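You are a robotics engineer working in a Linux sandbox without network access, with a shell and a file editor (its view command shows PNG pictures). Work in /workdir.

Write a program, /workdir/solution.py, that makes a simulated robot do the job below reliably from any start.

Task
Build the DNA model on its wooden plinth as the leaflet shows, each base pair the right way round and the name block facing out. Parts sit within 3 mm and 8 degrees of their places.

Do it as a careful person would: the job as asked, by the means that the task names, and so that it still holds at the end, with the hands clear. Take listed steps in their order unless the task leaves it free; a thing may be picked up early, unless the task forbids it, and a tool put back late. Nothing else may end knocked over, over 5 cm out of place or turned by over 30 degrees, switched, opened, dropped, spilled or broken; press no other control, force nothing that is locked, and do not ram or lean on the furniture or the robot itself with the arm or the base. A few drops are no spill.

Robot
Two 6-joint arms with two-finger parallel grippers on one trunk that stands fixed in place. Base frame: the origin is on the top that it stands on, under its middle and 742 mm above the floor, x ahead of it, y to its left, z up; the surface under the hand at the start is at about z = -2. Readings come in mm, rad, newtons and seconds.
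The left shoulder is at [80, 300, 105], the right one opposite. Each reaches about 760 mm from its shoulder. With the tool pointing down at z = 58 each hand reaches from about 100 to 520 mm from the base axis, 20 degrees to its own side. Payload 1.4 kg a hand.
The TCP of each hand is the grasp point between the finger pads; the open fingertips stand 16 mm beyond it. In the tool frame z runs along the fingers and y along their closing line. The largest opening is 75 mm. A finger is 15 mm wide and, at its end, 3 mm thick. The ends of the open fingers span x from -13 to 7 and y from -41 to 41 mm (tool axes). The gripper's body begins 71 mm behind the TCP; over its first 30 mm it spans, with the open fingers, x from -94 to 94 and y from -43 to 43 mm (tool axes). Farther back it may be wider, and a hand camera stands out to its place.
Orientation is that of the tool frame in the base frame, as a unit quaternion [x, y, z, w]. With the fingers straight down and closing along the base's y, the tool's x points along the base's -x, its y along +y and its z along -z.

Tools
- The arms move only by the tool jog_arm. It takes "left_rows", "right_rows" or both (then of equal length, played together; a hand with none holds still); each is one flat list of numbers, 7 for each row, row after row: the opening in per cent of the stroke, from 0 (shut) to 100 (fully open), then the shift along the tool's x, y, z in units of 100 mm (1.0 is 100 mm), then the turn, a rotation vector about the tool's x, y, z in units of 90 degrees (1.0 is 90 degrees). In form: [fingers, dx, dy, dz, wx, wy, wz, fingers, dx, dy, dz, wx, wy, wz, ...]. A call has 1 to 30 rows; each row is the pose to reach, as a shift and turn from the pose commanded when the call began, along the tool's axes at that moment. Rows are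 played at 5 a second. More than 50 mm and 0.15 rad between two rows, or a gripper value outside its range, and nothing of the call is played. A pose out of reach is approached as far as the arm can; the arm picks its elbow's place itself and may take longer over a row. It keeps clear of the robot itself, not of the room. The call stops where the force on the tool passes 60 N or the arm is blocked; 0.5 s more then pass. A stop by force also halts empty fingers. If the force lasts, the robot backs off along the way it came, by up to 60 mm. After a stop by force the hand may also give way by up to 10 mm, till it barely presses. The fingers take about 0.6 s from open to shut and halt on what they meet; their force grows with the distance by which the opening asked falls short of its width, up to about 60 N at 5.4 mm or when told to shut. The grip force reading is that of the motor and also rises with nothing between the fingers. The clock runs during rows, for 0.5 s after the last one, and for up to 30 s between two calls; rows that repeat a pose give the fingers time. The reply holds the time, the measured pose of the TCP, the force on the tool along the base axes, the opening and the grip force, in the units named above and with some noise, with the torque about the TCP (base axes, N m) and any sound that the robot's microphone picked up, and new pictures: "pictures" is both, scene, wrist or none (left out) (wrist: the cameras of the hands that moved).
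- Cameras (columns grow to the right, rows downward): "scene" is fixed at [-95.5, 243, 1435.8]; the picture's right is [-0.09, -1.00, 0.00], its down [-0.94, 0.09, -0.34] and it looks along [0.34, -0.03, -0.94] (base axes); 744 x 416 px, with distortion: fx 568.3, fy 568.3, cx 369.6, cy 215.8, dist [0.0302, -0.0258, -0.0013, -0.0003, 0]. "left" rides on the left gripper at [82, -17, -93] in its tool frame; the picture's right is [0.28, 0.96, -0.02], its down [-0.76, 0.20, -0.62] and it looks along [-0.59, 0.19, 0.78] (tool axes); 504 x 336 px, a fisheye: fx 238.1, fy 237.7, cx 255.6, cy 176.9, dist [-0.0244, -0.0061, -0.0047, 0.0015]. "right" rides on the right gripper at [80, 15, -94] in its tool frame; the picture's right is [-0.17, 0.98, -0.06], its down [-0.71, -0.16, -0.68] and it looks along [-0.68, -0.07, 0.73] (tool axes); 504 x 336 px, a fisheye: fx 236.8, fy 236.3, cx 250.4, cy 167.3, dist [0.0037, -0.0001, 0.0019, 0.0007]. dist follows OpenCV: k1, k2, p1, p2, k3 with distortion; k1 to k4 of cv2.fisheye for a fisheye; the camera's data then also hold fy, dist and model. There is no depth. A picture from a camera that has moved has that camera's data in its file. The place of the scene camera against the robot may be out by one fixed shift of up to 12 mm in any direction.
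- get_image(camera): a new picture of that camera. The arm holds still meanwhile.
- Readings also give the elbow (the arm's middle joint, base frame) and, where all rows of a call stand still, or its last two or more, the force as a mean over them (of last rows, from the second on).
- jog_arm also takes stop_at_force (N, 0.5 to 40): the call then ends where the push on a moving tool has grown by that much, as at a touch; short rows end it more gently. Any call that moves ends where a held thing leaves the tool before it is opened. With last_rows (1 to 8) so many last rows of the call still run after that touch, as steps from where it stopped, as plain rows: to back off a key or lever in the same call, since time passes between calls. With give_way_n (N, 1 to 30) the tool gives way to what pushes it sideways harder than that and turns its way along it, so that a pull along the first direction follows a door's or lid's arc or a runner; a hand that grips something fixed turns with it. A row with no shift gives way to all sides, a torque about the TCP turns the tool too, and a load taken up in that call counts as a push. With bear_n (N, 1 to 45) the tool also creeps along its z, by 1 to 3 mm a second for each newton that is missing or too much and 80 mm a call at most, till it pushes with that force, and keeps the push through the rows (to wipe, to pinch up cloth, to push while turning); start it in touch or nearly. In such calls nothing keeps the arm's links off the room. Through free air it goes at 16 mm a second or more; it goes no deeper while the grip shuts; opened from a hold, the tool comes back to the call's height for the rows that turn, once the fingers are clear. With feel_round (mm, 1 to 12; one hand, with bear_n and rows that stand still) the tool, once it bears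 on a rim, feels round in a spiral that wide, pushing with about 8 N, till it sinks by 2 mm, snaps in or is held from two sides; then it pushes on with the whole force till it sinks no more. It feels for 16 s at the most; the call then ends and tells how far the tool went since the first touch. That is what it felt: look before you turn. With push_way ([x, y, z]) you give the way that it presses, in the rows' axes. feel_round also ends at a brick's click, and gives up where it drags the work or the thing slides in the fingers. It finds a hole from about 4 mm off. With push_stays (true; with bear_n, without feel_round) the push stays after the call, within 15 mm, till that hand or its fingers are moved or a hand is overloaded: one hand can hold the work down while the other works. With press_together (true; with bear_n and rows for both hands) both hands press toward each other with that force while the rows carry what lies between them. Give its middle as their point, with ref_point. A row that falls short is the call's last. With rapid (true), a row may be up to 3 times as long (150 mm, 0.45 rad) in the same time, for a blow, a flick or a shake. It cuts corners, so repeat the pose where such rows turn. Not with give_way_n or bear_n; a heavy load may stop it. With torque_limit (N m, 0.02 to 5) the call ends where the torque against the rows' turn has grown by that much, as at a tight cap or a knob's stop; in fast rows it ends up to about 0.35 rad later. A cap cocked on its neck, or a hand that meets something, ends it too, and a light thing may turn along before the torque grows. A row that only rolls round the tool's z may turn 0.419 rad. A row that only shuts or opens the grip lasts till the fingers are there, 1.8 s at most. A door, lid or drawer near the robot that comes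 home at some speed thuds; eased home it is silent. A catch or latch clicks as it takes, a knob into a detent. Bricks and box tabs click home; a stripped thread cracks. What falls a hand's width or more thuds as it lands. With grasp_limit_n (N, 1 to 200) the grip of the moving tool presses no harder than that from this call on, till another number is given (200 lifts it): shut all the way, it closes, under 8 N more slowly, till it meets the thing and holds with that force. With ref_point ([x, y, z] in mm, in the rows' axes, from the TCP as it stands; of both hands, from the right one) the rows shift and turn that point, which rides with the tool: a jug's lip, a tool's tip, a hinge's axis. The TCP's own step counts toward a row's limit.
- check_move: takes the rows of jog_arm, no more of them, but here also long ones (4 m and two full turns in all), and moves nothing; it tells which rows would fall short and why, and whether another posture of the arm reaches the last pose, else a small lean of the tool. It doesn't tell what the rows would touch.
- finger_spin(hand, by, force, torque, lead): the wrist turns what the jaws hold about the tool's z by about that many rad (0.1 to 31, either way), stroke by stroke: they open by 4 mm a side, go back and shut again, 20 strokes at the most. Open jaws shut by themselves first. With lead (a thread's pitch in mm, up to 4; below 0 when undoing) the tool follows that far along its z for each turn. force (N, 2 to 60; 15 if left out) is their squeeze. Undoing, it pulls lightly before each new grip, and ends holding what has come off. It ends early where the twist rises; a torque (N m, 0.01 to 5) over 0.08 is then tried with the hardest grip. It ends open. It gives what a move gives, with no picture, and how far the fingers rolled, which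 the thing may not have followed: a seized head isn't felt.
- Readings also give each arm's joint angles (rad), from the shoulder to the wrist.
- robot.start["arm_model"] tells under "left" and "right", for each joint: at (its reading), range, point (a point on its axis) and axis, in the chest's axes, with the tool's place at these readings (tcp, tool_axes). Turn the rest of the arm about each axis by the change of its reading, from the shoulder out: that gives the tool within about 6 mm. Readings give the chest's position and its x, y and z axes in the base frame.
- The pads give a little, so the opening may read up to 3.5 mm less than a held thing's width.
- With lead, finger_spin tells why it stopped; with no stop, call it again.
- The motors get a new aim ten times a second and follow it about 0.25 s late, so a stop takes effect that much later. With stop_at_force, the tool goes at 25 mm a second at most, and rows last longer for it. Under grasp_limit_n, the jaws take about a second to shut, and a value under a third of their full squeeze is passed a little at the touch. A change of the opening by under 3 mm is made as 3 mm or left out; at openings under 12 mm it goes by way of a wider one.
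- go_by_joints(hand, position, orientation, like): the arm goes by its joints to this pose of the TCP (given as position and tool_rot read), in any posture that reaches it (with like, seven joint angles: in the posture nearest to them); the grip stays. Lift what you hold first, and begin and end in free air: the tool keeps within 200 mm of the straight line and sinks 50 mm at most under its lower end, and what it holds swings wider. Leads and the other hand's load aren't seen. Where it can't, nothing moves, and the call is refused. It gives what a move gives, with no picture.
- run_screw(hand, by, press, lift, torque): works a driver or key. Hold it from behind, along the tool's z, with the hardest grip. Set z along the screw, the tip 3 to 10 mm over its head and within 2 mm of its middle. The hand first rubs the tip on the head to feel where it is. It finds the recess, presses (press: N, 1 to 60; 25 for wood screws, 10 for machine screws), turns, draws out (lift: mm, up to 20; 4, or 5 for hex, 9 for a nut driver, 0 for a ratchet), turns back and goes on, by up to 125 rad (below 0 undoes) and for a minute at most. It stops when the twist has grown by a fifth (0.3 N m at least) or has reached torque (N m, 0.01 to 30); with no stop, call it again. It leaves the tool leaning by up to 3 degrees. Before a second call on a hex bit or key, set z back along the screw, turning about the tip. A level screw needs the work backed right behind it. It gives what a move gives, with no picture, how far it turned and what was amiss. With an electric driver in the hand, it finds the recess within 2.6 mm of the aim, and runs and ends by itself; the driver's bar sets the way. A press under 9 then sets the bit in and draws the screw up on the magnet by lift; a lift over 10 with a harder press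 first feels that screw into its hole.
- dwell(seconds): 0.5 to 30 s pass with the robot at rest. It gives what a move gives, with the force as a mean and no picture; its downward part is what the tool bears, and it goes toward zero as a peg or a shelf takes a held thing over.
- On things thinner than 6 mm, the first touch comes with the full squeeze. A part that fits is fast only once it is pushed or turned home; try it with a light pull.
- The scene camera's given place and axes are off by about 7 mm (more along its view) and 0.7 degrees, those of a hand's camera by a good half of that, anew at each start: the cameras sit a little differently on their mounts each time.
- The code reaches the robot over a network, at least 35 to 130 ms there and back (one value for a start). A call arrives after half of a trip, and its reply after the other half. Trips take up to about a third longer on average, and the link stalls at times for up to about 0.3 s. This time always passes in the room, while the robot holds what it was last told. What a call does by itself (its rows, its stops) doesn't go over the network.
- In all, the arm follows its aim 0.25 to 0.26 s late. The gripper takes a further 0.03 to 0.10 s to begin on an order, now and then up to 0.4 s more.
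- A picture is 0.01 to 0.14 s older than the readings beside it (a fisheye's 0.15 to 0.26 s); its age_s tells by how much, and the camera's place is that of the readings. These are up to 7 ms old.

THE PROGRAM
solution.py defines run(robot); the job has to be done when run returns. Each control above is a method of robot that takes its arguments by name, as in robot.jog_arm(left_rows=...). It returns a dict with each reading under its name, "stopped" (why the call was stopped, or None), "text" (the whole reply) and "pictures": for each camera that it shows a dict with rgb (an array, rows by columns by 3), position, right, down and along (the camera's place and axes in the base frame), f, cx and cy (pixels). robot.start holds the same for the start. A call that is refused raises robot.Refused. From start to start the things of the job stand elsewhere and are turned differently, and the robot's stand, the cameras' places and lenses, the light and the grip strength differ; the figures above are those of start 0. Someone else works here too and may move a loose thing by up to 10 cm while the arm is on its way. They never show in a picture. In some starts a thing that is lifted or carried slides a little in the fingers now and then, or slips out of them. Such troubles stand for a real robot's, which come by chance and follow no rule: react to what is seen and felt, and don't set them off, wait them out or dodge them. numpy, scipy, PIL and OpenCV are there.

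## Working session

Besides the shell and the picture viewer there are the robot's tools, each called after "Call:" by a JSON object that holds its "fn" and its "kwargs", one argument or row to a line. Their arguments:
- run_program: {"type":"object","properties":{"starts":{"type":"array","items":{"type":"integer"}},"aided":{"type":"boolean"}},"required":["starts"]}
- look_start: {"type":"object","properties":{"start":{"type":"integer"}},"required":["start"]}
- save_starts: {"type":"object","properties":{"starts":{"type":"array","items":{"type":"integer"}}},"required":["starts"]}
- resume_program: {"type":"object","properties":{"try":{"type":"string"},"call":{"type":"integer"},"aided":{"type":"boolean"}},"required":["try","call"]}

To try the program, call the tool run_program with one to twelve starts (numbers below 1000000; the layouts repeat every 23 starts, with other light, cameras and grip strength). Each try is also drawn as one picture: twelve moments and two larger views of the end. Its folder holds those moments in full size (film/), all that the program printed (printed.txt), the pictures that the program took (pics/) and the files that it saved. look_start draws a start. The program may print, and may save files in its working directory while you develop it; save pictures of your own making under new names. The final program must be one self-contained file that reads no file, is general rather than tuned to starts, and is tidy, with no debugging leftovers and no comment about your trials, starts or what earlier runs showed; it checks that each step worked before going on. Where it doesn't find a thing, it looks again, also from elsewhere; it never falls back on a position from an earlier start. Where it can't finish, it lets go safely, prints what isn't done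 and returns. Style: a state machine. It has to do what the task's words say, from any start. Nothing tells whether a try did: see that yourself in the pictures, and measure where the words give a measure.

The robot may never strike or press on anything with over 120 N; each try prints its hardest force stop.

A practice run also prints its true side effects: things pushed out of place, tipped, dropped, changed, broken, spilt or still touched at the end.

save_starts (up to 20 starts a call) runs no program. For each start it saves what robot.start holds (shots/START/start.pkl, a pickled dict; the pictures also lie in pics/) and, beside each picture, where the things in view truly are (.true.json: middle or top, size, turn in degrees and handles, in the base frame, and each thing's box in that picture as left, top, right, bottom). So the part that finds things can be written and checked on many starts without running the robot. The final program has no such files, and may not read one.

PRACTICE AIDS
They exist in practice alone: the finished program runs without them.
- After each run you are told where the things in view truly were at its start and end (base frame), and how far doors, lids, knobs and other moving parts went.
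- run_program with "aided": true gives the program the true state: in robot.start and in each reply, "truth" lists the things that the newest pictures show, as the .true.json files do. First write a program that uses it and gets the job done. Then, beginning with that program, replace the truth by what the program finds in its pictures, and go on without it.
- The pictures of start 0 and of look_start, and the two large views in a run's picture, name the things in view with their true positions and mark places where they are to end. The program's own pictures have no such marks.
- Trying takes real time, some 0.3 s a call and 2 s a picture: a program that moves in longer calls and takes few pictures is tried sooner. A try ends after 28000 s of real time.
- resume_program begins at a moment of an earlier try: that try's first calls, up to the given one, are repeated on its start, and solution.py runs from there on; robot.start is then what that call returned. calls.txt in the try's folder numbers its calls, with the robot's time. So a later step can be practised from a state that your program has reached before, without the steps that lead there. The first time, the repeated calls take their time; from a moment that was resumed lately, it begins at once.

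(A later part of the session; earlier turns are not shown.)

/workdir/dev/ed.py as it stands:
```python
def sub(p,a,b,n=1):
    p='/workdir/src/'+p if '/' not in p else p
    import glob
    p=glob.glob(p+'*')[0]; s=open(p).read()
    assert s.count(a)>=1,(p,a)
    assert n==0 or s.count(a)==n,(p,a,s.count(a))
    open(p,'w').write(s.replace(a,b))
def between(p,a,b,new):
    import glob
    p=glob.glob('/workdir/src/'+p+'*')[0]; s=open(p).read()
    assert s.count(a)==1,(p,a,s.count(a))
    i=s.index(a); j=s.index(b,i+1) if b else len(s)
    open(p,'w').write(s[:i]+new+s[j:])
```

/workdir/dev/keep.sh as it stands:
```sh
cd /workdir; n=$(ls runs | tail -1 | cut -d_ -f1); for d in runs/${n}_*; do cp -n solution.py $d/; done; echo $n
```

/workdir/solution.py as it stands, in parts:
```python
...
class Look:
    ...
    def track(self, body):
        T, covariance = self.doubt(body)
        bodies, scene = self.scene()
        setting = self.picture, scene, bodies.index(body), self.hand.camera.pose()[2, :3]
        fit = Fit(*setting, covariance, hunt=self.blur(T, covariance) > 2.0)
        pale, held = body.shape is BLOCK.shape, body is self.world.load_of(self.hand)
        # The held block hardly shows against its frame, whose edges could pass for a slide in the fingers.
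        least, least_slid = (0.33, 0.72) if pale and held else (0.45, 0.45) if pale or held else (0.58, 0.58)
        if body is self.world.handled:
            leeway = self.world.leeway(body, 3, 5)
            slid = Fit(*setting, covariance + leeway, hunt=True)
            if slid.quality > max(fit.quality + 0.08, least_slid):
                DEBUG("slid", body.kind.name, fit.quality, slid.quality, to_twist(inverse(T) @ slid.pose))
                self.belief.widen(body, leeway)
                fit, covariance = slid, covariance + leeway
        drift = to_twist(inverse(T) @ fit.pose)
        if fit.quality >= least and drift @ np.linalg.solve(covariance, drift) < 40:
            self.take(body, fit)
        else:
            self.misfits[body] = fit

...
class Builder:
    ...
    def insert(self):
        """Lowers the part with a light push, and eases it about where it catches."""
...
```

```bash
cd /workdir && for r in 029_start112 028_start99 029_start108; do echo $r; sed -n '/MOVE.*name block/,/released/p' runs/$r/trace.txt | cut -c1-150 | tail -22; done
```

```text
029_start112
[11] t=30 MOVE right name block [ 394. -469.   -8.] -> name block w 15.4 lean 5
  [13] slid name block 0.57 0.86 [ 0.23  1.19 -0.05] [-0.01  0.01  0.68] 
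  [13] approach [ 0.13 -4.25 33.1 ] F [-3.1  1.1 -0.6] q 0.86/83 -!
  [14] slid name block 0.72 0.85 [-0.33 -1.1  -0.19] [-0.03  0.11 -1.28] 
  [14] approach [0.79 2.97 0.53] F [ 0.6 -0.3  1.2] q 0.85/132 -!
  [15] approach [-0.08 -0.77 -1.02] F [0.1 0.6 0.5] q 0.87/94 -!
  [20] align [ 0.2  -0.35  7.83] [-0.33 -0.56  0.2 ] F [ 0.5 -0.7  0.5] q 0.74/90 0.95/583
  [22] slid name block 0.64 0.79 [-6.99 -0.28 -2.28] [-0.43 -3.19  1.03] 
  [22] insert -3.00 [-6.83 -0.48 -2.15] [-0.64 -1.82  0.94] F [0.3 0.4 4.8] q 0.79/77 0.95/574
  [24] released [ 0.26 -0.22  0.08] [ 0.02  0.05 -0.22] [  0.26 -51.2 ] F [-0.9 -1.1 -1.6] q 1.00/30 0.92/616
028_start99
[13] t=35 MOVE right name block [ 444. -595.   -8.] -> [140.   0.] w 16.3 lean -5
  [15] approach [-1.96 -0.48 35.82] F [ 1.  -0.7  0.2] q 0.91/169 -!
  [16] approach [-0.29 -0.01 -3.43] F [ 1.4 -1.2  0.5] q 0.83/182 -!
  [17] approach [-0.47 -0.02  1.87] F [ 2.1 -1.4 -0.2] q 0.90/184 -!
  [24] direct cost 2.69 ideal 0.61 
[24] t=60 MOVE right name block [139.   1.  -8.] -> name block w 16.4 lean 10
  [26] slid name block 0.55 0.70 [-1.86  0.43  0.02] [ 0.01 -0.    0.45] 
  [26] approach [ 1.27  1.51 34.04] F [-0.5 -0.9 -0.5] q 0.70/158 -!
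  [27] approach [-0.35  0.26  1.17] F [0.3 0.2 0.4] q 0.87/178 -!
  [33] align [ 0.58 -0.57  7.76] [-0.42 -0.6   0.11] F [-0.2  0.4 -0.1] q 0.89/89 0.94/575
  [34] align [-0.49 -0.8   7.93] [ 0.09 -0.15  0.21] F [0.  0.1 0.5] q 0.88/87 0.94/551
  [35] align [ 1.05 -1.11  5.61] [-0.13 -0.07  0.1 ] F [-0.2  0.9 -0.8] q 0.89/86 0.93/581
  [36] align [0.47 0.75 8.09] [-0.13 -0.07  0.05] F [-0.3  0.  -0.7] q 0.80/85 0.93/598
  [38] insert -3.00 [-0.79 -0.2   3.66] [0.03 0.33 0.2 ] F [-0.9 -3.4  6.1] q 0.80/77 0.93/571
  [40] slid name block 0.64 0.76 [ 0.07 -0.12 -0.43] [ 0.26 -5.21  0.15] 
  [40] insert -3.00 [ 0.21  0.19 -1.  ] [ 0.57 -5.72  0.4 ] F [-1.4 -2.2  5. ] q 0.76/77 0.93/603
  [42] released [-0.18  0.09 -0.03] [-0.12 -0.05 -0.55] [ -0.18 -54.01] F [-0.1 -0.1 -1.1] q 0.88/115 0.89/689
029_start108
[15] t=40 MOVE right name block [ 427. -181.   -2.] -> name block w 17.1 lean -20
  [19] approach [-1.45  1.33 35.51] F [-1.6  0.1 -0.1] q 0.65/156 -!
  [20] approach [-0.33  0.28 -1.2 ] F [1.  0.4 0.1] q 0.84/161 -!
  [24] ADD G-C pair [305.  93.  -3.] 0.01 
  [25] align [ 0.66  0.01 10.64] [-0.19  0.09  0.08] F [1.  1.7 0.7] q 0.96/96 0.85/548
  [26] align [-1.07 -0.09  6.1 ] [-0.15 -0.02  0.06] F [0.7 3.8 0.3] q 0.94/87 0.82/522
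  [27] slid name block 0.85 0.94 [0.21 0.07 0.17] [ 0.38 -0.56 -0.2 ] 
  [27] align [ 0.23 -0.14  6.68] [ 0.42 -0.65 -0.13] F [ 0.1 -1.8 -0.5] q 0.94/83 0.85/525
  [29] insert -3.00 [-0.02 -0.11  2.01] [ 0.2   0.38 -0.13] F [0.5 1.6 2.5] q 0.96/74 0.82/539
  [31] insert -3.00 [-0.29 -0.47  2.06] [0.08 0.3  0.14] F [1.5 1.4 1.5] q 0.78/79 0.80/528
  [32] slid name block 0.79 0.95 [-0.78  0.09 -0.2 ] [ 0.09 -0.26 -0.09] 
  [33] insert -3.00 [-1.08 -0.02  1.75] [ 0.44  0.55 -0.07] F [-1.1 -3.4  0.1] q 0.96/70 0.80/529
  [35] slid name block 0.65 0.80 [-2.77 -0.05 -1.91] [ 0.53  1.18 -0.83] 
  [35] released [-4.59  0.88 -2.88] [ 0.39  1.85 -0.62] [ -4.59 -55.75] F [-0.9 -1.2 -1. ] q 0.80/71 0.87/598
```

```bash
cd /workdir && python - <<'E'
import sys; sys.path.insert(0,'dev')
from ed import *
sub('i_','(0.33, 0.72) if pale and held','(0.33, 0.80) if pale and held')
E
python dev/final.py; cp solution.py /tmp/final_v2.py; sed -n 1,60p solution.py
```

```text
undefined set()
2822 lines; long: [] trailing: [] blank3: 0
"""Builds the DNA model: the name block, nine rungs with their base pairs, and the cap.

The parts are found by fitting solid models to the hand cameras' pictures. One Kalman filter holds their
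poses, the kit's size, the table's height and the arms' errors, so that each picture also calibrates the arm
that took it. The state machine, Builder, then goes round this loop once for each step of the leaflet:

    survey -> choose -> approach -> grasp -> carry -> align -> insert -> release -> tick_off -> choose

A part that no hand can bring to its seat in one go is first set down elsewhere. The cap is pressed home after
its release. A state whose check fails raises a Setback, which leads to recover. The last states are inspect
and finish.
"""

import copy
import functools
import itertools

import cv2
import numpy as np
from scipy.ndimage import map_coordinates, white_tophat
from scipy.spatial import ConvexHull
from scipy.spatial.distance import cdist
from scipy.spatial.transform import Rotation

# ---------------------------------------------------------------------------
# Geometry (mm and rad; a pose is a 4 x 4 matrix)
# ---------------------------------------------------------------------------

DEG = np.pi / 180
UP = np.array([0.0, 0.0, 1.0])


def unit(v):
    return v / np.maximum(np.linalg.norm(v, axis=-1, keepdims=True), 1e-12)


def wrap(angle, period=2 * np.pi):
    return (angle + period / 2) % period - period / 2


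def rotation(vector):
    return cv2.Rodrigues(np.asarray(vector, float))[0]


def rotation_vector(R):
    sine = 0.5 * np.array([R[2, 1] - R[1, 2], R[0, 2] - R[2, 0], R[1, 0] - R[0, 1]])
    size, cosine = np.sqrt(sine @ sine), (R[0, 0] + R[1, 1] + R[2, 2] - 1) / 2
    if cosine < -0.99:
        return cv2.Rodrigues(np.ascontiguousarray(R[:3, :3]))[0].ravel()
    return sine * (np.arctan2(size, cosine) / size if size > 1e-12 else 1.0)


def about(axis, angles):
    """Rotation matrices about the x, y or z axis (0, 1 or 2), one for each angle."""
    R = np.zeros(np.shape(angles) + (3, 3))
    a, b = (axis + 1) % 3, (axis + 2) % 3
    R[..., axis, axis] = 1.0
    R[..., a, a] = R[..., b, b] = np.cos(angles)
    R[..., b, a], R[..., a, b] = np.sin(angles), -np.sin(angles)
    return R
```

Call:
{"fn": "run_program", "kwargs": {
  "starts": [212,213,214,215,216,217,218,219,220,221,222,223]
}}

```text
start 212: the program ran to its end; ended at 860 s after 401 calls; force stops 0; side effects: none; picture: runs/036_start212/film.png
truly, at the start (base frame, mm): model plinth middle [222.0, -231.0, 19.0], turned -94.0 degrees; name block middle [320.0, -634.0, 3.0], turned -146.0 degrees; backbone rung middle [333.0, -90.0, 6.0], turned 179.0 degrees; green and red base pair middle [218.0, -478.0, -2.0], turned 4.0 degrees; backbone rung middle [133.0, 183.0, 6.0], turned 61.0 degrees; green and red base pair middle [399.0, -439.0, -2.0], turned 175.0 degrees; backbone rung middle [224.0, 80.0, 6.0], turned 0.0 degrees; yellow and blue base pair middle [204.0, -339.0, -2.0], turned -21.0 degrees; backbone rung middle [54.0, -166.0, 6.0], turned -5.0 degrees; yellow and blue base pair middle [374.0, -494.0, -2.0], turned -45.0 degrees; backbone rung middle [424.0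, -230.0, 6.0], turned 154.0 degrees; yellow and blue base pair middle [325.0, -344.0, -2.0], turned 159.0 degrees; backbone rung middle [507.0, -46.0, 6.0], turned -24.0 degrees; green and red base pair middle [433.0, -326.0, -2.0], turned 4.0 degrees; backbone rung middle [497.0, 115.0, 6.0], turned -23.0 degrees; green and red base pair middle [342.0, -396.0, -2.0], turned -7.0 degrees
truly, at the end (base frame, mm): model plinth middle [222.0, -231.0, 19.0], turned -94.0 degrees; name block middle [172.0, -228.0, 23.0], turned -94.0 degrees; backbone rung middle [222.0, -231.0, 50.0], turned -114.0 degrees; green and red base pair middle [223.0, -232.0, 174.0], turned 138.0 degrees; backbone rung middle [223.0, -232.0, 155.0], turned -78.0 degrees; green and red base pair middle [222.0, -231.0, 51.0], turned -113.0 degrees; backbone rung middle [222.0, -231.0, 85.0], turned -42.0 degrees; yellow and blue base pair middle [223.0, -231.0, 104.0], turned -6.0 degrees; backbone rung middle [223.0, -232.0, 138.0], turned 67.0 degrees; yellow and blue base pair middle [222.0, -231.0, 86.0], turned -41.0 degrees; backbone rung middle [222.0, -231.0, 67.0], turned 102.0 degrees; yellow and blue base pair middle [222.0, -232.0, 121.0], turned -150.0 degrees; backbone rung middle [222.0, -232.0, 120.0], turned -150.0 degrees; green and red base pair middle [223.0, -232.0, 156.0], turned 102.0 degrees; backbone rung middle [223.0, -232.0, 173.0], turned -42.0 degrees; green and red base pair middle [222.0, -231.0, 69.0], turned 102.0 degrees
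Setback: the name block is not where it was
Setback: base pair 7 does not sit right
The model is built.

start 213: the program ran to its end; ended at 822 s after 362 calls; force stops 0; side effects: none; picture: runs/036_start213/film.png
truly, at the start (base frame, mm): model plinth middle [294.0, 204.0, 24.0], turned -96.0 degrees; name block middle [433.0, -141.0, 7.0], turned -2.0 degrees; backbone rung middle [260.0, 353.0, 10.0], turned -4.0 degrees; green and red base pair middle [383.0, -96.0, 1.0], turned 175.0 degrees; backbone rung middle [410.0, 398.0, 10.0], turned -74.0 degrees; green and red base pair middle [479.0, 79.0, 1.0], turned 5.0 degrees; backbone rung middle [217.0, 424.0, 10.0], turned -1.0 degrees; yellow and blue base pair middle [422.0, -38.0, 1.0], turned 1.0 degrees; backbone rung middle [357.0, 521.0, 10.0], turned -160.0 degrees; yellow and blue base pair middle [214.0, -97.0, 1.0], turned -2.0 degrees; backbone rung middle [424.0, 206.0, 10.0], turned -72.0 degrees; yellow and blue base pair middle [199.0, -45.0, 1.0], turned -2.0 degrees; backbone rung middle [532.0, 369.0, 10.0], turned 176.0 degrees; green and red base pair middle [281.0, 73.0, 1.0], turned -4.0 degrees; backbone rung middle [249.0, 668.0, 10.0], turned -48.0 degrees; green and red base pair middle [408.0, 29.0, 1.0], turned 9.0 degrees
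truly, at the end (base frame, mm): model plinth middle [294.0, 204.0, 24.0], turned -96.0 degrees; name block middle [240.0, 210.0, 28.0], turned -96.0 degrees; backbone rung middle [294.0, 205.0, 76.0], turned -80.0 degrees; green and red base pair middle [294.0, 206.0, 172.0], turned 100.0 degrees; backbone rung middle [294.0, 205.0, 94.0], turned -44.0 degrees; green and red base pair middle [294.0, 206.0, 191.0], turned 136.0 degrees; backbone rung middle [294.0, 205.0, 113.0], turned -8.0 degrees; yellow and blue base pair middle [294.0, 206.0, 134.0], turned -152.0 degrees; backbone rung middle [294.0, 205.0, 132.0], turned -152.0 degrees; yellow and blue base pair middle [294.0, 206.0, 115.0], turned -8.0 degrees; backbone rung middle [294.0, 205.0, 57.0], turned -116.0 degrees; yellow and blue base pair middle [294.0, 205.0, 96.0], turned -44.0 degrees; backbone rung middle [294.0, 206.0, 170.0], turned 100.0 degrees; green and red base pair middle [294.0, 205.0, 58.0], turned -116.0 degrees; backbone rung middle [294.0, 206.0, 151.0], turned -116.0 degrees; green and red base pair middle [294.0, 206.0, 153.0], turned -116.0 degrees
Setback: the arm was stopped: stopped in row 5 (left hand): the held thing left the tool; the commanded pose is now the measured one
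The model is built.

start 214: the program ran to its end; ended at 838 s after 367 calls; force stops 0; side effects: none; picture: runs/036_start214/film.png
truly, at the start (base frame, mm): model plinth middle [311.0, -210.0, 19.0], turned -98.0 degrees; name block middle [444.0, -595.0, 2.0], turned 12.0 degrees; backbone rung middle [265.0, -65.0, 5.0], turned 17.0 degrees; green and red base pair middle [232.0, -492.0, -4.0], turned 8.0 degrees; backbone rung middle [393.0, 21.0, 5.0], turned 94.0 degrees; green and red base pair middle [410.0, -429.0, -4.0], turned 168.0 degrees; backbone rung middle [252.0, 102.0, 5.0], turned 5.0 degrees; yellow and blue base pair middle [256.0, -439.0, -4.0], turned -9.0 degrees; backbone rung middle [161.0, 216.0, 5.0], turned 177.0 degrees; yellow and blue base pair middle [423.0, -340.0, -4.0], turned -19.0 degrees; backbone rung middle [455.0, -235.0, 5.0], turned 118.0 degrees; yellow and blue base pair middle [213.0, -388.0, -4.0], turned 172.0 degrees; backbone rung middle [546.0, 12.0, 5.0], turned -118.0 degrees; green and red base pair middle [414.0, -535.0, -4.0], turned -30.0 degrees; backbone rung middle [347.0, 291.0, 5.0], turned -179.0 degrees; green and red base pair middle [411.0, -381.0, -4.0], turned -17.0 degrees
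truly, at the end (base frame, mm): model plinth middle [311.0, -210.0, 19.0], turned -98.0 degrees; name block middle [258.0, -203.0, 23.0], turned -98.0 degrees; backbone rung middle [312.0, -210.0, 52.0], turned 62.0 degrees; green and red base pair middle [312.0, -210.0, 167.0], turned 98.0 degrees; backbone rung middle [312.0, -210.0, 109.0], turned -10.0 degrees; green and red base pair middle [312.0, -210.0, 148.0], turned -118.0 degrees; backbone rung middle [312.0, -210.0, 90.0], turned -46.0 degrees; yellow and blue base pair middle [312.0, -210.0, 110.0], turned -9.0 degrees; backbone rung middle [312.0, -210.0, 147.0], turned 62.0 degrees; yellow and blue base pair middle [312.0, -210.0, 91.0], turned -46.0 degrees; backbone rung middle [312.0, -210.0, 71.0], turned 98.0 degrees; yellow and blue base pair middle [312.0, -210.0, 206.0], turned -9.0 degrees; backbone rung middle [312.0, -210.0, 185.0], turned 134.0 degrees; green and red base pair middle [312.0, -210.0, 186.0], turned 134.0 degrees; backbone rung middle [312.0, -210.0, 204.0], turned 170.0 degrees; green and red base pair middle [312.0, -210.0, 72.0], turned 98.0 degrees
Setback: the arm was stopped: stopped in row 15 (right hand): the held thing left the tool; the commanded pose is now the measured one
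The model is built.

start 215: the program ran to its end; ended at 975 s after 420 calls; force stops 0; side effects: none; picture: runs/036_start215/film.png
truly, at the start (base frame, mm): model plinth middle [306.0, 185.0, 19.0], turned 153.0 degrees; name block middle [281.0, -181.0, 3.0], turned -24.0 degrees; backbone rung middle [305.0, 586.0, 6.0], turned 7.0 degrees; green and red base pair middle [300.0, 35.0, -2.0], turned 157.0 degrees; backbone rung middle [237.0, 328.0, 6.0], turned -21.0 degrees; green and red base pair middle [112.0, -62.0, -2.0], turned 160.0 degrees; backbone rung middle [287.0, 445.0, 6.0], turned -7.0 degrees; yellow and blue base pair middle [220.0, 109.0, -2.0], turned -19.0 degrees; backbone rung middle [329.0, 695.0, 6.0], turned 62.0 degrees; yellow and blue base pair middle [448.0, -98.0, -2.0], turned -10.0 degrees; backbone rung middle [452.0, 349.0, 6.0], turned -27.0 degrees; yellow and blue base pair middle [222.0, -67.0, -2.0], turned 6.0 degrees; backbone rung middle [468.0, 407.0, 6.0], turned 166.0 degrees; green and red base pair middle [424.0, 108.0, -2.0], turned -6.0 degrees; backbone rung middle [608.0, 418.0, 6.0], turned 0.0 degrees; green and red base pair middle [406.0, 29.0, -2.0], turned -8.0 degrees
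truly, at the end (base frame, mm): model plinth middle [306.0, 185.0, 19.0], turned 153.0 degrees; name block middle [330.0, 230.0, 24.0], turned 153.0 degrees; backbone rung middle [306.0, 185.0, 122.0], turned -84.0 degrees; green and red base pair middle [306.0, 185.0, 52.0], turned 133.0 degrees; backbone rung middle [306.0, 185.0, 50.0], turned -47.0 degrees; green and red base pair middle [307.0, 186.0, 178.0], turned 24.0 degrees; backbone rung middle [307.0, 185.0, 86.0], turned -155.0 degrees; yellow and blue base pair middle [306.0, 185.0, 196.0], turned -120.0 degrees; backbone rung middle [306.0, 186.0, 140.0], turned -48.0 degrees; yellow and blue base pair middle [307.0, 185.0, 124.0], turned 96.0 degrees; backbone rung middle [306.0, 185.0, 68.0], turned -11.0 degrees; yellow and blue base pair middle [307.0, 185.0, 88.0], turned -155.0 degrees; backbone rung middle [307.0, 185.0, 104.0], turned 61.0 degrees; green and red base pair middle [306.0, 185.0, 142.0], turned 132.0 degrees; backbone rung middle [306.0, 186.0, 158.0], turned -11.0 degrees; green and red base pair middle [306.0, 185.0, 70.0], turned -11.0 degrees
Setback: the arm was stopped: stopped in row 6 (left hand): the held thing left the tool; the commanded pose is now the measured one
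The model is built.

start 216: the program ran to its end; ended at 904 s after 414 calls; force stops 0; side effects: none; picture: runs/036_start216/film.png
truly, at the start (base frame, mm): model plinth middle [340.0, 187.0, 21.0], turned -105.0 degrees; name block middle [375.0, -141.0, 3.0], turned -15.0 degrees; backbone rung middle [190.0, 325.0, 6.0], turned 84.0 degrees; green and red base pair middle [228.0, -78.0, -3.0], turned 2.0 degrees; backbone rung middle [335.0, 420.0, 6.0], turned -47.0 degrees; green and red base pair middle [161.0, 37.0, -3.0], turned -30.0 degrees; backbone rung middle [273.0, 541.0, 6.0], turned -11.0 degrees; yellow and blue base pair middle [243.0, -31.0, -3.0], turned 167.0 degrees; backbone rung middle [414.0, 684.0, 6.0], turned 144.0 degrees; yellow and blue base pair middle [410.0, -42.0, -3.0], turned 179.0 degrees; backbone rung middle [489.0, 308.0, 6.0], turned -27.0 degrees; yellow and blue base pair middle [318.0, 79.0, -3.0], turned 174.0 degrees; backbone rung middle [523.0, 418.0, 6.0], turned -2.0 degrees; green and red base pair middle [375.0, -94.0, -3.0], turned -4.0 degrees; backbone rung middle [465.0, 503.0, 6.0], turned -6.0 degrees; green and red base pair middle [383.0, 11.0, -3.0], turned -2.0 degrees
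truly, at the end (base frame, mm): model plinth middle [340.0, 187.0, 21.0], turned -105.0 degrees; name block middle [285.0, 202.0, 26.0], turned -105.0 degrees; backbone rung middle [340.0, 187.0, 95.0], turned -53.0 degrees; green and red base pair middle [341.0, 187.0, 177.0], turned 91.0 degrees; backbone rung middle [340.0, 187.0, 75.0], turned -89.0 degrees; green and red base pair middle [341.0, 187.0, 157.0], turned -125.0 degrees; backbone rung middle [340.0, 187.0, 115.0], turned -17.0 degrees; yellow and blue base pair middle [340.0, 187.0, 137.0], turned -161.0 degrees; backbone rung middle [341.0, 187.0, 195.0], turned 127.0 degrees; yellow and blue base pair middle [340.0, 187.0, 117.0], turned -17.0 degrees; backbone rung middle [340.0, 187.0, 56.0], turned -125.0 degrees; yellow and blue base pair middle [340.0, 187.0, 217.0], turned -17.0 degrees; backbone rung middle [341.0, 187.0, 155.0], turned 55.0 degrees; green and red base pair middle [341.0, 187.0, 197.0], turned 126.0 degrees; backbone rung middle [340.0, 187.0, 135.0], turned 19.0 degrees; green and red base pair middle [340.0, 187.0, 77.0], turned 91.0 degrees
Setback: the rung is not where it was
Setback: the arm was stopped: stopped in row 14 (left hand): the held thing left the tool; the commanded pose is now the measured one
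The model is built.

start 217: the program ran to its end; ended at 726 s after 330 calls; force stops 0; side effects: none; picture: runs/036_start217/film.png
truly, at the start (base frame, mm): model plinth middle [372.0, -162.0, 20.0], turned -73.0 degrees; name block middle [535.0, -498.0, 3.0], turned -57.0 degrees; backbone rung middle [168.0, -82.0, 6.0], turned -174.0 degrees; green and red base pair middle [217.0, -393.0, -2.0], turned 13.0 degrees; backbone rung middle [343.0, 10.0, 6.0], turned 2.0 degrees; green and red base pair middle [448.0, -266.0, -2.0], turned -175.0 degrees; backbone rung middle [406.0, 317.0, 6.0], turned 15.0 degrees; yellow and blue base pair middle [214.0, -284.0, -2.0], turned 26.0 degrees; backbone rung middle [143.0, 118.0, 6.0], turned 96.0 degrees; yellow and blue base pair middle [487.0, -396.0, -2.0], turned 15.0 degrees; backbone rung middle [518.0, -134.0, 6.0], turned -107.0 degrees; yellow and blue base pair middle [320.0, -331.0, -2.0], turned -153.0 degrees; backbone rung middle [341.0, 146.0, 6.0], turned -160.0 degrees; green and red base pair middle [425.0, -326.0, -2.0], turned -180.0 degrees; backbone rung middle [556.0, 31.0, 6.0], turned 9.0 degrees; green and red base pair middle [245.0, -457.0, -2.0], turned -159.0 degrees
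truly, at the end (base frame, mm): model plinth middle [372.0, -162.0, 20.0], turned -73.0 degrees; name block middle [321.0, -177.0, 24.0], turned -73.0 degrees; backbone rung middle [372.0, -162.0, 71.0], turned 123.0 degrees; green and red base pair middle [373.0, -162.0, 165.0], turned 124.0 degrees; backbone rung middle [372.0, -162.0, 52.0], turned -93.0 degrees; green and red base pair middle [372.0, -162.0, 54.0], turned -93.0 degrees; backbone rung middle [373.0, -162.0, 201.0], turned 15.0 degrees; yellow and blue base pair middle [373.0, -162.0, 203.0], turned 15.0 degrees; backbone rung middle [372.0, -162.0, 89.0], turned -20.0 degrees; yellow and blue base pair middle [372.0, -162.0, 109.0], turned 16.0 degrees; backbone rung middle [372.0, -161.0, 108.0], turned -164.0 degrees; yellow and blue base pair middle [372.0, -161.0, 128.0], turned -129.0 degrees; backbone rung middle [372.0, -161.0, 127.0], turned -129.0 degrees; green and red base pair middle [372.0, -162.0, 72.0], turned 123.0 degrees; backbone rung middle [372.0, -162.0, 164.0], turned -57.0 degrees; green and red base pair middle [372.0, -162.0, 184.0], turned 159.0 degrees
The model is built.

start 218: the program ran to its end; ended at 789 s after 351 calls; force stops 0; side effects: none; picture: runs/036_start218/film.png
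truly, at the start (base frame, mm): model plinth middle [306.0, -232.0, 18.0], turned -94.0 degrees; name block middle [380.0, -599.0, 2.0], turned 5.0 degrees; backbone rung middle [216.0, -100.0, 5.0], turned -7.0 degrees; green and red base pair middle [123.0, -441.0, -3.0], turned 25.0 degrees; backbone rung middle [290.0, -19.0, 5.0], turned -24.0 degrees; green and red base pair middle [438.0, -469.0, -3.0], turned -179.0 degrees; backbone rung middle [189.0, -209.0, 5.0], turned 98.0 degrees; yellow and blue base pair middle [230.0, -519.0, -3.0], turned -178.0 degrees; backbone rung middle [272.0, 99.0, 5.0], turned 176.0 degrees; yellow and blue base pair middle [359.0, -521.0, -3.0], turned 171.0 degrees; backbone rung middle [419.0, -290.0, 5.0], turned -83.0 degrees; yellow and blue base pair middle [245.0, -408.0, -3.0], turned -159.0 degrees; backbone rung middle [465.0, 77.0, 5.0], turned -89.0 degrees; green and red base pair middle [280.0, -581.0, -3.0], turned -21.0 degrees; backbone rung middle [427.0, 322.0, 5.0], turned -2.0 degrees; green and red base pair middle [432.0, -422.0, -3.0], turned -7.0 degrees
truly, at the end (base frame, mm): model plinth middle [306.0, -232.0, 18.0], turned -94.0 degrees; name block middle [257.0, -229.0, 22.0], turned -94.0 degrees; backbone rung middle [306.0, -232.0, 65.0], turned -78.0 degrees; green and red base pair middle [307.0, -232.0, 169.0], turned 139.0 degrees; backbone rung middle [306.0, -232.0, 82.0], turned -42.0 degrees; green and red base pair middle [306.0, -232.0, 49.0], turned -113.0 degrees; backbone rung middle [307.0, -232.0, 133.0], turned 66.0 degrees; yellow and blue base pair middle [307.0, -232.0, 186.0], turned -6.0 degrees; backbone rung middle [306.0, -231.0, 116.0], turned 30.0 degrees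; yellow and blue base pair middle [307.0, -232.0, 117.0], turned -150.0 degrees; backbone rung middle [306.0, -232.0, 48.0], turned -114.0 degrees; yellow and blue base pair middle [306.0, -231.0, 100.0], turned -6.0 degrees; backbone rung middle [307.0, -232.0, 151.0], turned -78.0 degrees; green and red base pair middle [307.0, -232.0, 152.0], turned 102.0 degrees; backbone rung middle [307.0, -232.0, 185.0], turned 175.0 degrees; green and red base pair middle [306.0, -232.0, 66.0], turned 102.0 degrees
Setback: the rung is not where it was
The model is built.

start 219: the program ran to its end; ended at 773 s after 369 calls; force stops 0; side effects: none; picture: runs/036_start219/film.png
truly, at the start (base frame, mm): model plinth middle [357.0, -66.0, 19.0], turned -98.0 degrees; name block middle [403.0, -441.0, 2.0], turned -9.0 degrees; backbone rung middle [126.0, -127.0, 5.0], turned -59.0 degrees; green and red base pair middle [224.0, -376.0, -3.0], turned 15.0 degrees; backbone rung middle [268.0, 92.0, 5.0], turned -154.0 degrees; green and red base pair middle [297.0, -243.0, -3.0], turned -2.0 degrees; backbone rung middle [239.0, 198.0, 5.0], turned -178.0 degrees; yellow and blue base pair middle [448.0, -267.0, -3.0], turned -163.0 degrees; backbone rung middle [195.0, 412.0, 5.0], turned 68.0 degrees; yellow and blue base pair middle [510.0, -133.0, -3.0], turned 19.0 degrees; backbone rung middle [497.0, -44.0, 5.0], turned -65.0 degrees; yellow and blue base pair middle [336.0, -207.0, -3.0], turned 178.0 degrees; backbone rung middle [386.0, 175.0, 5.0], turned 84.0 degrees; green and red base pair middle [447.0, -350.0, -3.0], turned 0.0 degrees; backbone rung middle [603.0, 200.0, 5.0], turned 156.0 degrees; green and red base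 pair middle [457.0, -222.0, -3.0], turned 8.0 degrees
truly, at the end (base frame, mm): model plinth middle [357.0, -66.0, 19.0], turned -98.0 degrees; name block middle [306.0, -58.0, 23.0], turned -99.0 degrees; backbone rung middle [358.0, -66.0, 69.0], turned -82.0 degrees; green and red base pair middle [358.0, -66.0, 180.0], turned 134.0 degrees; backbone rung middle [357.0, -66.0, 50.0], turned -118.0 degrees; green and red base pair middle [358.0, -66.0, 143.0], turned -118.0 degrees; backbone rung middle [358.0, -66.0, 105.0], turned 170.0 degrees; yellow and blue base pair middle [358.0, -66.0, 125.0], turned -154.0 degrees; backbone rung middle [358.0, -66.0, 178.0], turned -46.0 degrees; yellow and blue base pair middle [358.0, -66.0, 107.0], turned -10.0 degrees; backbone rung middle [358.0, -66.0, 87.0], turned -46.0 degrees; yellow and blue base pair middle [358.0, -65.0, 88.0], turned -46.0 degrees; backbone rung middle [358.0, -66.0, 124.0], turned 26.0 degrees; green and red base pair middle [358.0, -66.0, 161.0], turned 98.0 degrees; backbone rung middle [358.0, -66.0, 160.0], turned 98.0 degrees; green and red base pair middle [358.0, -65.0, 70.0], turned 98.0 degrees
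Setback: the A-T pair is not where it was
The model is built.

start 220: the program ran to its end; ended at 865 s after 364 calls; force stops 0; side effects: none; picture: runs/036_start220/film.png
truly, at the start (base frame, mm): model plinth middle [241.0, 120.0, 19.0], turned 81.0 degrees; name block middle [346.0, -266.0, 1.0], turned -45.0 degrees; backbone rung middle [374.0, 252.0, 4.0], turned 0.0 degrees; green and red base pair middle [262.0, -92.0, -5.0], turned -177.0 degrees; backbone rung middle [264.0, 282.0, 4.0], turned -92.0 degrees; green and red base pair middle [382.0, -150.0, -5.0], turned -178.0 degrees; backbone rung middle [309.0, 421.0, 4.0], turned -22.0 degrees; yellow and blue base pair middle [118.0, -63.0, -5.0], turned 177.0 degrees; backbone rung middle [375.0, 521.0, 4.0], turned -16.0 degrees; yellow and blue base pair middle [391.0, 74.0, -5.0], turned -35.0 degrees; backbone rung middle [445.0, 146.0, 4.0], turned 146.0 degrees; yellow and blue base pair middle [177.0, -140.0, -5.0], turned 7.0 degrees; backbone rung middle [497.0, 330.0, 4.0], turned -3.0 degrees; green and red base pair middle [407.0, -192.0, -5.0], turned 0.0 degrees; backbone rung middle [609.0, 378.0, 4.0], turned 142.0 degrees; green and red base pair middle [394.0, 0.0, -5.0], turned -9.0 degrees
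truly, at the end (base frame, mm): model plinth middle [241.0, 120.0, 19.0], turned 81.0 degrees; name block middle [296.0, 111.0, 23.0], turned 81.0 degrees; backbone rung middle [242.0, 120.0, 72.0], turned -83.0 degrees; green and red base pair middle [242.0, 120.0, 151.0], turned 60.0 degrees; backbone rung middle [242.0, 120.0, 52.0], turned -119.0 degrees; green and red base pair middle [242.0, 120.0, 171.0], turned -83.0 degrees; backbone rung middle [242.0, 120.0, 111.0], turned -11.0 degrees; yellow and blue base pair middle [242.0, 119.0, 93.0], turned 133.0 degrees; backbone rung middle [242.0, 120.0, 150.0], turned 61.0 degrees; yellow and blue base pair middle [242.0, 120.0, 132.0], turned 25.0 degrees; backbone rung middle [242.0, 119.0, 91.0], turned 133.0 degrees; yellow and blue base pair middle [242.0, 119.0, 112.0], turned 169.0 degrees; backbone rung middle [242.0, 120.0, 130.0], turned 25.0 degrees; green and red base pair middle [242.0, 120.0, 190.0], turned -47.0 degrees; backbone rung middle [242.0, 120.0, 189.0], turned 133.0 degrees; green and red base pair middle [242.0, 119.0, 73.0], turned -83.0 degrees
Setback: the arm was stopped: stopped in row 12 (left hand): the held thing left the tool; the commanded pose is now the measured one
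Setback: no hand can bring cap to its place
Setback: no hand can bring cap to its place
Setback: no hand can bring cap to its place
Setback: no hand can bring cap to its place
Setback: no hand can bring cap to its place
Setback: no hand can bring cap to its place
Setback: no hand can bring cap to its place
Setback: no hand can bring cap to its place
Setback: no hand can bring cap to its place
Setback: no hand can bring cap to its place
Setback: no hand can bring cap to its place
Not done: cap is not in.

start 221: the program ran to its end; ended at 750 s after 337 calls; force stops 0; side effects: none; picture: runs/036_start221/film.png
truly, at the start (base frame, mm): model plinth middle [334.0, 230.0, 20.0], turned -90.0 degrees; name block middle [245.0, -184.0, 5.0], turned 7.0 degrees; backbone rung middle [182.0, 264.0, 8.0], turned -80.0 degrees; green and red base pair middle [176.0, 3.0, 0.0], turned -3.0 degrees; backbone rung middle [220.0, 388.0, 8.0], turned -146.0 degrees; green and red base pair middle [422.0, -17.0, 0.0], turned -168.0 degrees; backbone rung middle [334.0, 475.0, 8.0], turned 83.0 degrees; yellow and blue base pair middle [286.0, -15.0, 0.0], turned 150.0 degrees; backbone rung middle [462.0, 684.0, 8.0], turned -17.0 degrees; yellow and blue base pair middle [322.0, 96.0, 0.0], turned 6.0 degrees; backbone rung middle [445.0, 253.0, 8.0], turned -87.0 degrees; yellow and blue base pair middle [277.0, -65.0, 0.0], turned -11.0 degrees; backbone rung middle [271.0, 642.0, 8.0], turned -136.0 degrees; green and red base pair middle [180.0, 65.0, 0.0], turned -171.0 degrees; backbone rung middle [454.0, 525.0, 8.0], turned 29.0 degrees; green and red base pair middle [416.0, 45.0, 0.0], turned -6.0 degrees
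truly, at the end (base frame, mm): model plinth middle [334.0, 230.0, 20.0], turned -90.0 degrees; name block middle [284.0, 230.0, 25.0], turned -90.0 degrees; backbone rung middle [334.0, 231.0, 68.0], turned -74.0 degrees; green and red base pair middle [334.0, 230.0, 156.0], turned 106.0 degrees; backbone rung middle [334.0, 230.0, 85.0], turned 142.0 degrees; green and red base pair middle [334.0, 230.0, 173.0], turned 142.0 degrees; backbone rung middle [334.0, 230.0, 103.0], turned -2.0 degrees; yellow and blue base pair middle [334.0, 230.0, 121.0], turned -146.0 degrees; backbone rung middle [334.0, 230.0, 172.0], turned -38.0 degrees; yellow and blue base pair middle [334.0, 230.0, 87.0], turned -38.0 degrees; backbone rung middle [334.0, 231.0, 51.0], turned -110.0 degrees; yellow and blue base pair middle [334.0, 230.0, 104.0], turned -2.0 degrees; backbone rung middle [334.0, 230.0, 137.0], turned 70.0 degrees; green and red base pair middle [334.0, 231.0, 69.0], turned 107.0 degrees; backbone rung middle [334.0, 230.0, 120.0], turned 34.0 degrees; green and red base pair middle [334.0, 230.0, 139.0], turned -110.0 degrees
The model is built.

start 222: the program ran to its end; ended at 774 s after 347 calls; force stops 0; side effects: none; picture: runs/036_start222/film.png
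truly, at the start (base frame, mm): model plinth middle [244.0, 171.0, 16.0], turned -86.0 degrees; name block middle [386.0, -198.0, 0.0], turned 15.0 degrees; backbone rung middle [96.0, 444.0, 3.0], turned 3.0 degrees; green and red base pair middle [233.0, 23.0, -6.0], turned -169.0 degrees; backbone rung middle [279.0, 381.0, 3.0], turned -23.0 degrees; green and red base pair middle [248.0, -158.0, -6.0], turned 27.0 degrees; backbone rung middle [402.0, 666.0, 3.0], turned -122.0 degrees; yellow and blue base pair middle [366.0, -124.0, -6.0], turned -175.0 degrees; backbone rung middle [183.0, 588.0, 3.0], turned 119.0 degrees; yellow and blue base pair middle [381.0, 34.0, -6.0], turned -16.0 degrees; backbone rung middle [389.0, 145.0, 3.0], turned -61.0 degrees; yellow and blue base pair middle [332.0, 3.0, -6.0], turned 175.0 degrees; backbone rung middle [411.0, 337.0, 3.0], turned -114.0 degrees; green and red base pair middle [148.0, -46.0, -6.0], turned -3.0 degrees; backbone rung middle [516.0, 434.0, 3.0], turned 17.0 degrees; green and red base pair middle [376.0, -37.0, -6.0], turned 10.0 degrees
truly, at the end (base frame, mm): model plinth middle [244.0, 171.0, 16.0], turned -86.0 degrees; name block middle [193.0, 168.0, 20.0], turned -86.0 degrees; backbone rung middle [244.0, 170.0, 154.0], turned 110.0 degrees; green and red base pair middle [245.0, 171.0, 48.0], turned -107.0 degrees; backbone rung middle [245.0, 171.0, 65.0], turned -70.0 degrees; green and red base pair middle [245.0, 170.0, 174.0], turned 147.0 degrees; backbone rung middle [245.0, 171.0, 172.0], turned 146.0 degrees; yellow and blue base pair middle [245.0, 170.0, 102.0], turned 2.0 degrees; backbone rung middle [244.0, 170.0, 119.0], turned 38.0 degrees; yellow and blue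 base pair middle [245.0, 171.0, 84.0], turned -34.0 degrees; backbone rung middle [244.0, 171.0, 47.0], turned -106.0 degrees; yellow and blue base pair middle [245.0, 170.0, 120.0], turned -142.0 degrees; backbone rung middle [245.0, 171.0, 83.0], turned 146.0 degrees; green and red base pair middle [244.0, 170.0, 156.0], turned 110.0 degrees; backbone rung middle [244.0, 170.0, 136.0], turned -106.0 degrees; green and red base pair middle [244.0, 170.0, 138.0], turned -106.0 degrees
The model is built.

start 223: the program ran to its end; ended at 841 s after 385 calls; force stops 0; side effects: none; picture: runs/036_start223/film.png
truly, at the start (base frame, mm): model plinth middle [276.0, 209.0, 26.0], turned -99.0 degrees; name block middle [427.0, -181.0, 9.0], turned 111.0 degrees; backbone rung middle [319.0, 330.0, 12.0], turned -4.0 degrees; green and red base pair middle [170.0, -103.0, 3.0], turned 126.0 degrees; backbone rung middle [324.0, 440.0, 12.0], turned -22.0 degrees; green and red base pair middle [392.0, -28.0, 3.0], turned 167.0 degrees; backbone rung middle [304.0, 560.0, 12.0], turned -77.0 degrees; yellow and blue base pair middle [259.0, 101.0, 3.0], turned -10.0 degrees; backbone rung middle [280.0, 691.0, 12.0], turned 139.0 degrees; yellow and blue base pair middle [309.0, -58.0, 3.0], turned 175.0 degrees; backbone rung middle [502.0, 329.0, 12.0], turned -45.0 degrees; yellow and blue base pair middle [277.0, 36.0, 3.0], turned 176.0 degrees; backbone rung middle [497.0, 424.0, 12.0], turned -15.0 degrees; green and red base pair middle [428.0, 69.0, 3.0], turned 180.0 degrees; backbone rung middle [549.0, 570.0, 12.0], turned 61.0 degrees; green and red base pair middle [392.0, 25.0, 3.0], turned -2.0 degrees
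truly, at the end (base frame, mm): model plinth middle [276.0, 209.0, 26.0], turned -99.0 degrees; name block middle [220.0, 218.0, 31.0], turned -99.0 degrees; backbone rung middle [276.0, 209.0, 61.0], turned -119.0 degrees; green and red base pair middle [276.0, 209.0, 182.0], turned 97.0 degrees; backbone rung middle [275.0, 209.0, 81.0], turned -83.0 degrees; green and red base pair middle [276.0, 209.0, 162.0], turned -119.0 degrees; backbone rung middle [276.0, 209.0, 121.0], turned 169.0 degrees; yellow and blue base pair middle [276.0, 209.0, 102.0], turned -47.0 degrees; backbone rung middle [276.0, 209.0, 180.0], turned 97.0 degrees; yellow and blue base pair middle [276.0, 209.0, 222.0], turned -11.0 degrees; backbone rung middle [276.0, 209.0, 101.0], turned -47.0 degrees; yellow and blue base pair middle [276.0, 209.0, 122.0], turned -11.0 degrees; backbone rung middle [276.0, 209.0, 141.0], turned 25.0 degrees; green and red base pair middle [275.0, 209.0, 82.0], turned 97.0 degrees; backbone rung middle [276.0, 209.0, 200.0], turned -47.0 degrees; green and red base pair middle [276.0, 209.0, 202.0], turned 133.0 degrees
The model is built.
```

```bash
cd /workdir && sh dev/keep.sh; ls runs/036_start220 runs/036_start220/film; ls runs/036_start220/pics | tail -40; tail -50 runs/036_start220/calls.txt | cut -c1-150
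```

```text
036
runs/036_start220:
calls.txt
film
film.png
pics
printed.txt
solution.py

runs/036_start220/film:
00_0s.png
01_43s.png
02_66s.png
03_103s.png
04_148s.png
05_208s.png
06_259s.png
07_357s.png
08_501s.png
09_656s.png
10_735s.png
11_865s.png
360_right.json
360_right.png
364_right.json
364_right.png
367_right.json
367_right.png
372_left.json
372_left.png
373_left.json
373_left.png
377_left.json
377_left.png
378_left.json
378_left.png
382_left.json
382_left.png
384_left.json
384_left.png
387_left.json
387_left.png
389_left.json
389_left.png
391_left.json
391_left.png
393_left.json
393_left.png
396_left.json
396_left.png
400_right.json
400_right.png
404_left.json
404_left.png
408_right.json
408_right.png
411_right.json
411_right.png
413_right.json
413_right.png
415_right.json
415_right.png
315 683.7 s jog_arm
316 686.3 s jog_arm
317 687.6 s jog_arm
318 689.2 s jog_arm
319 690.2 s check_move
320 695.8 s jog_arm
321 696.8 s check_move
322 703.3 s jog_arm
323 705.6 s jog_arm
324 707.1 s jog_arm
325 708.7 s jog_arm
326 709.2 s check_move
327 713.4 s jog_arm
328 715.8 s jog_arm
329 718.4 s jog_arm
330 719.6 s jog_arm
331 721.0 s jog_arm
332 722.1 s jog_arm
333 724.6 s jog_arm
334 726.1 s jog_arm
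335 735.4 s check_move
336 738.3 s jog_arm
337 746.8 s check_move
338 750.8 s jog_arm
339 758.9 s check_move
340 760.8 s jog_arm
341 768.9 s check_move
342 772.0 s jog_arm
343 781.3 s check_move
344 783.3 s jog_arm
345 792.1 s check_move
346 795.9 s jog_arm
347 796.0 s check_move
348 798.7 s jog_arm
349 806.6 s check_move
350 809.2 s jog_arm
351 809.2 s check_move
352 811.6 s jog_arm
353 819.9 s check_move
354 822.0 s jog_arm
355 822.2 s check_move
356 825.3 s jog_arm
357 834.4 s check_move
358 838.3 s jog_arm
359 846.5 s check_move
360 849.5 s jog_arm
361 857.9 s check_move
362 862.5 s jog_arm
363 862.6 s check_move
364 865.0 s jog_arm
```

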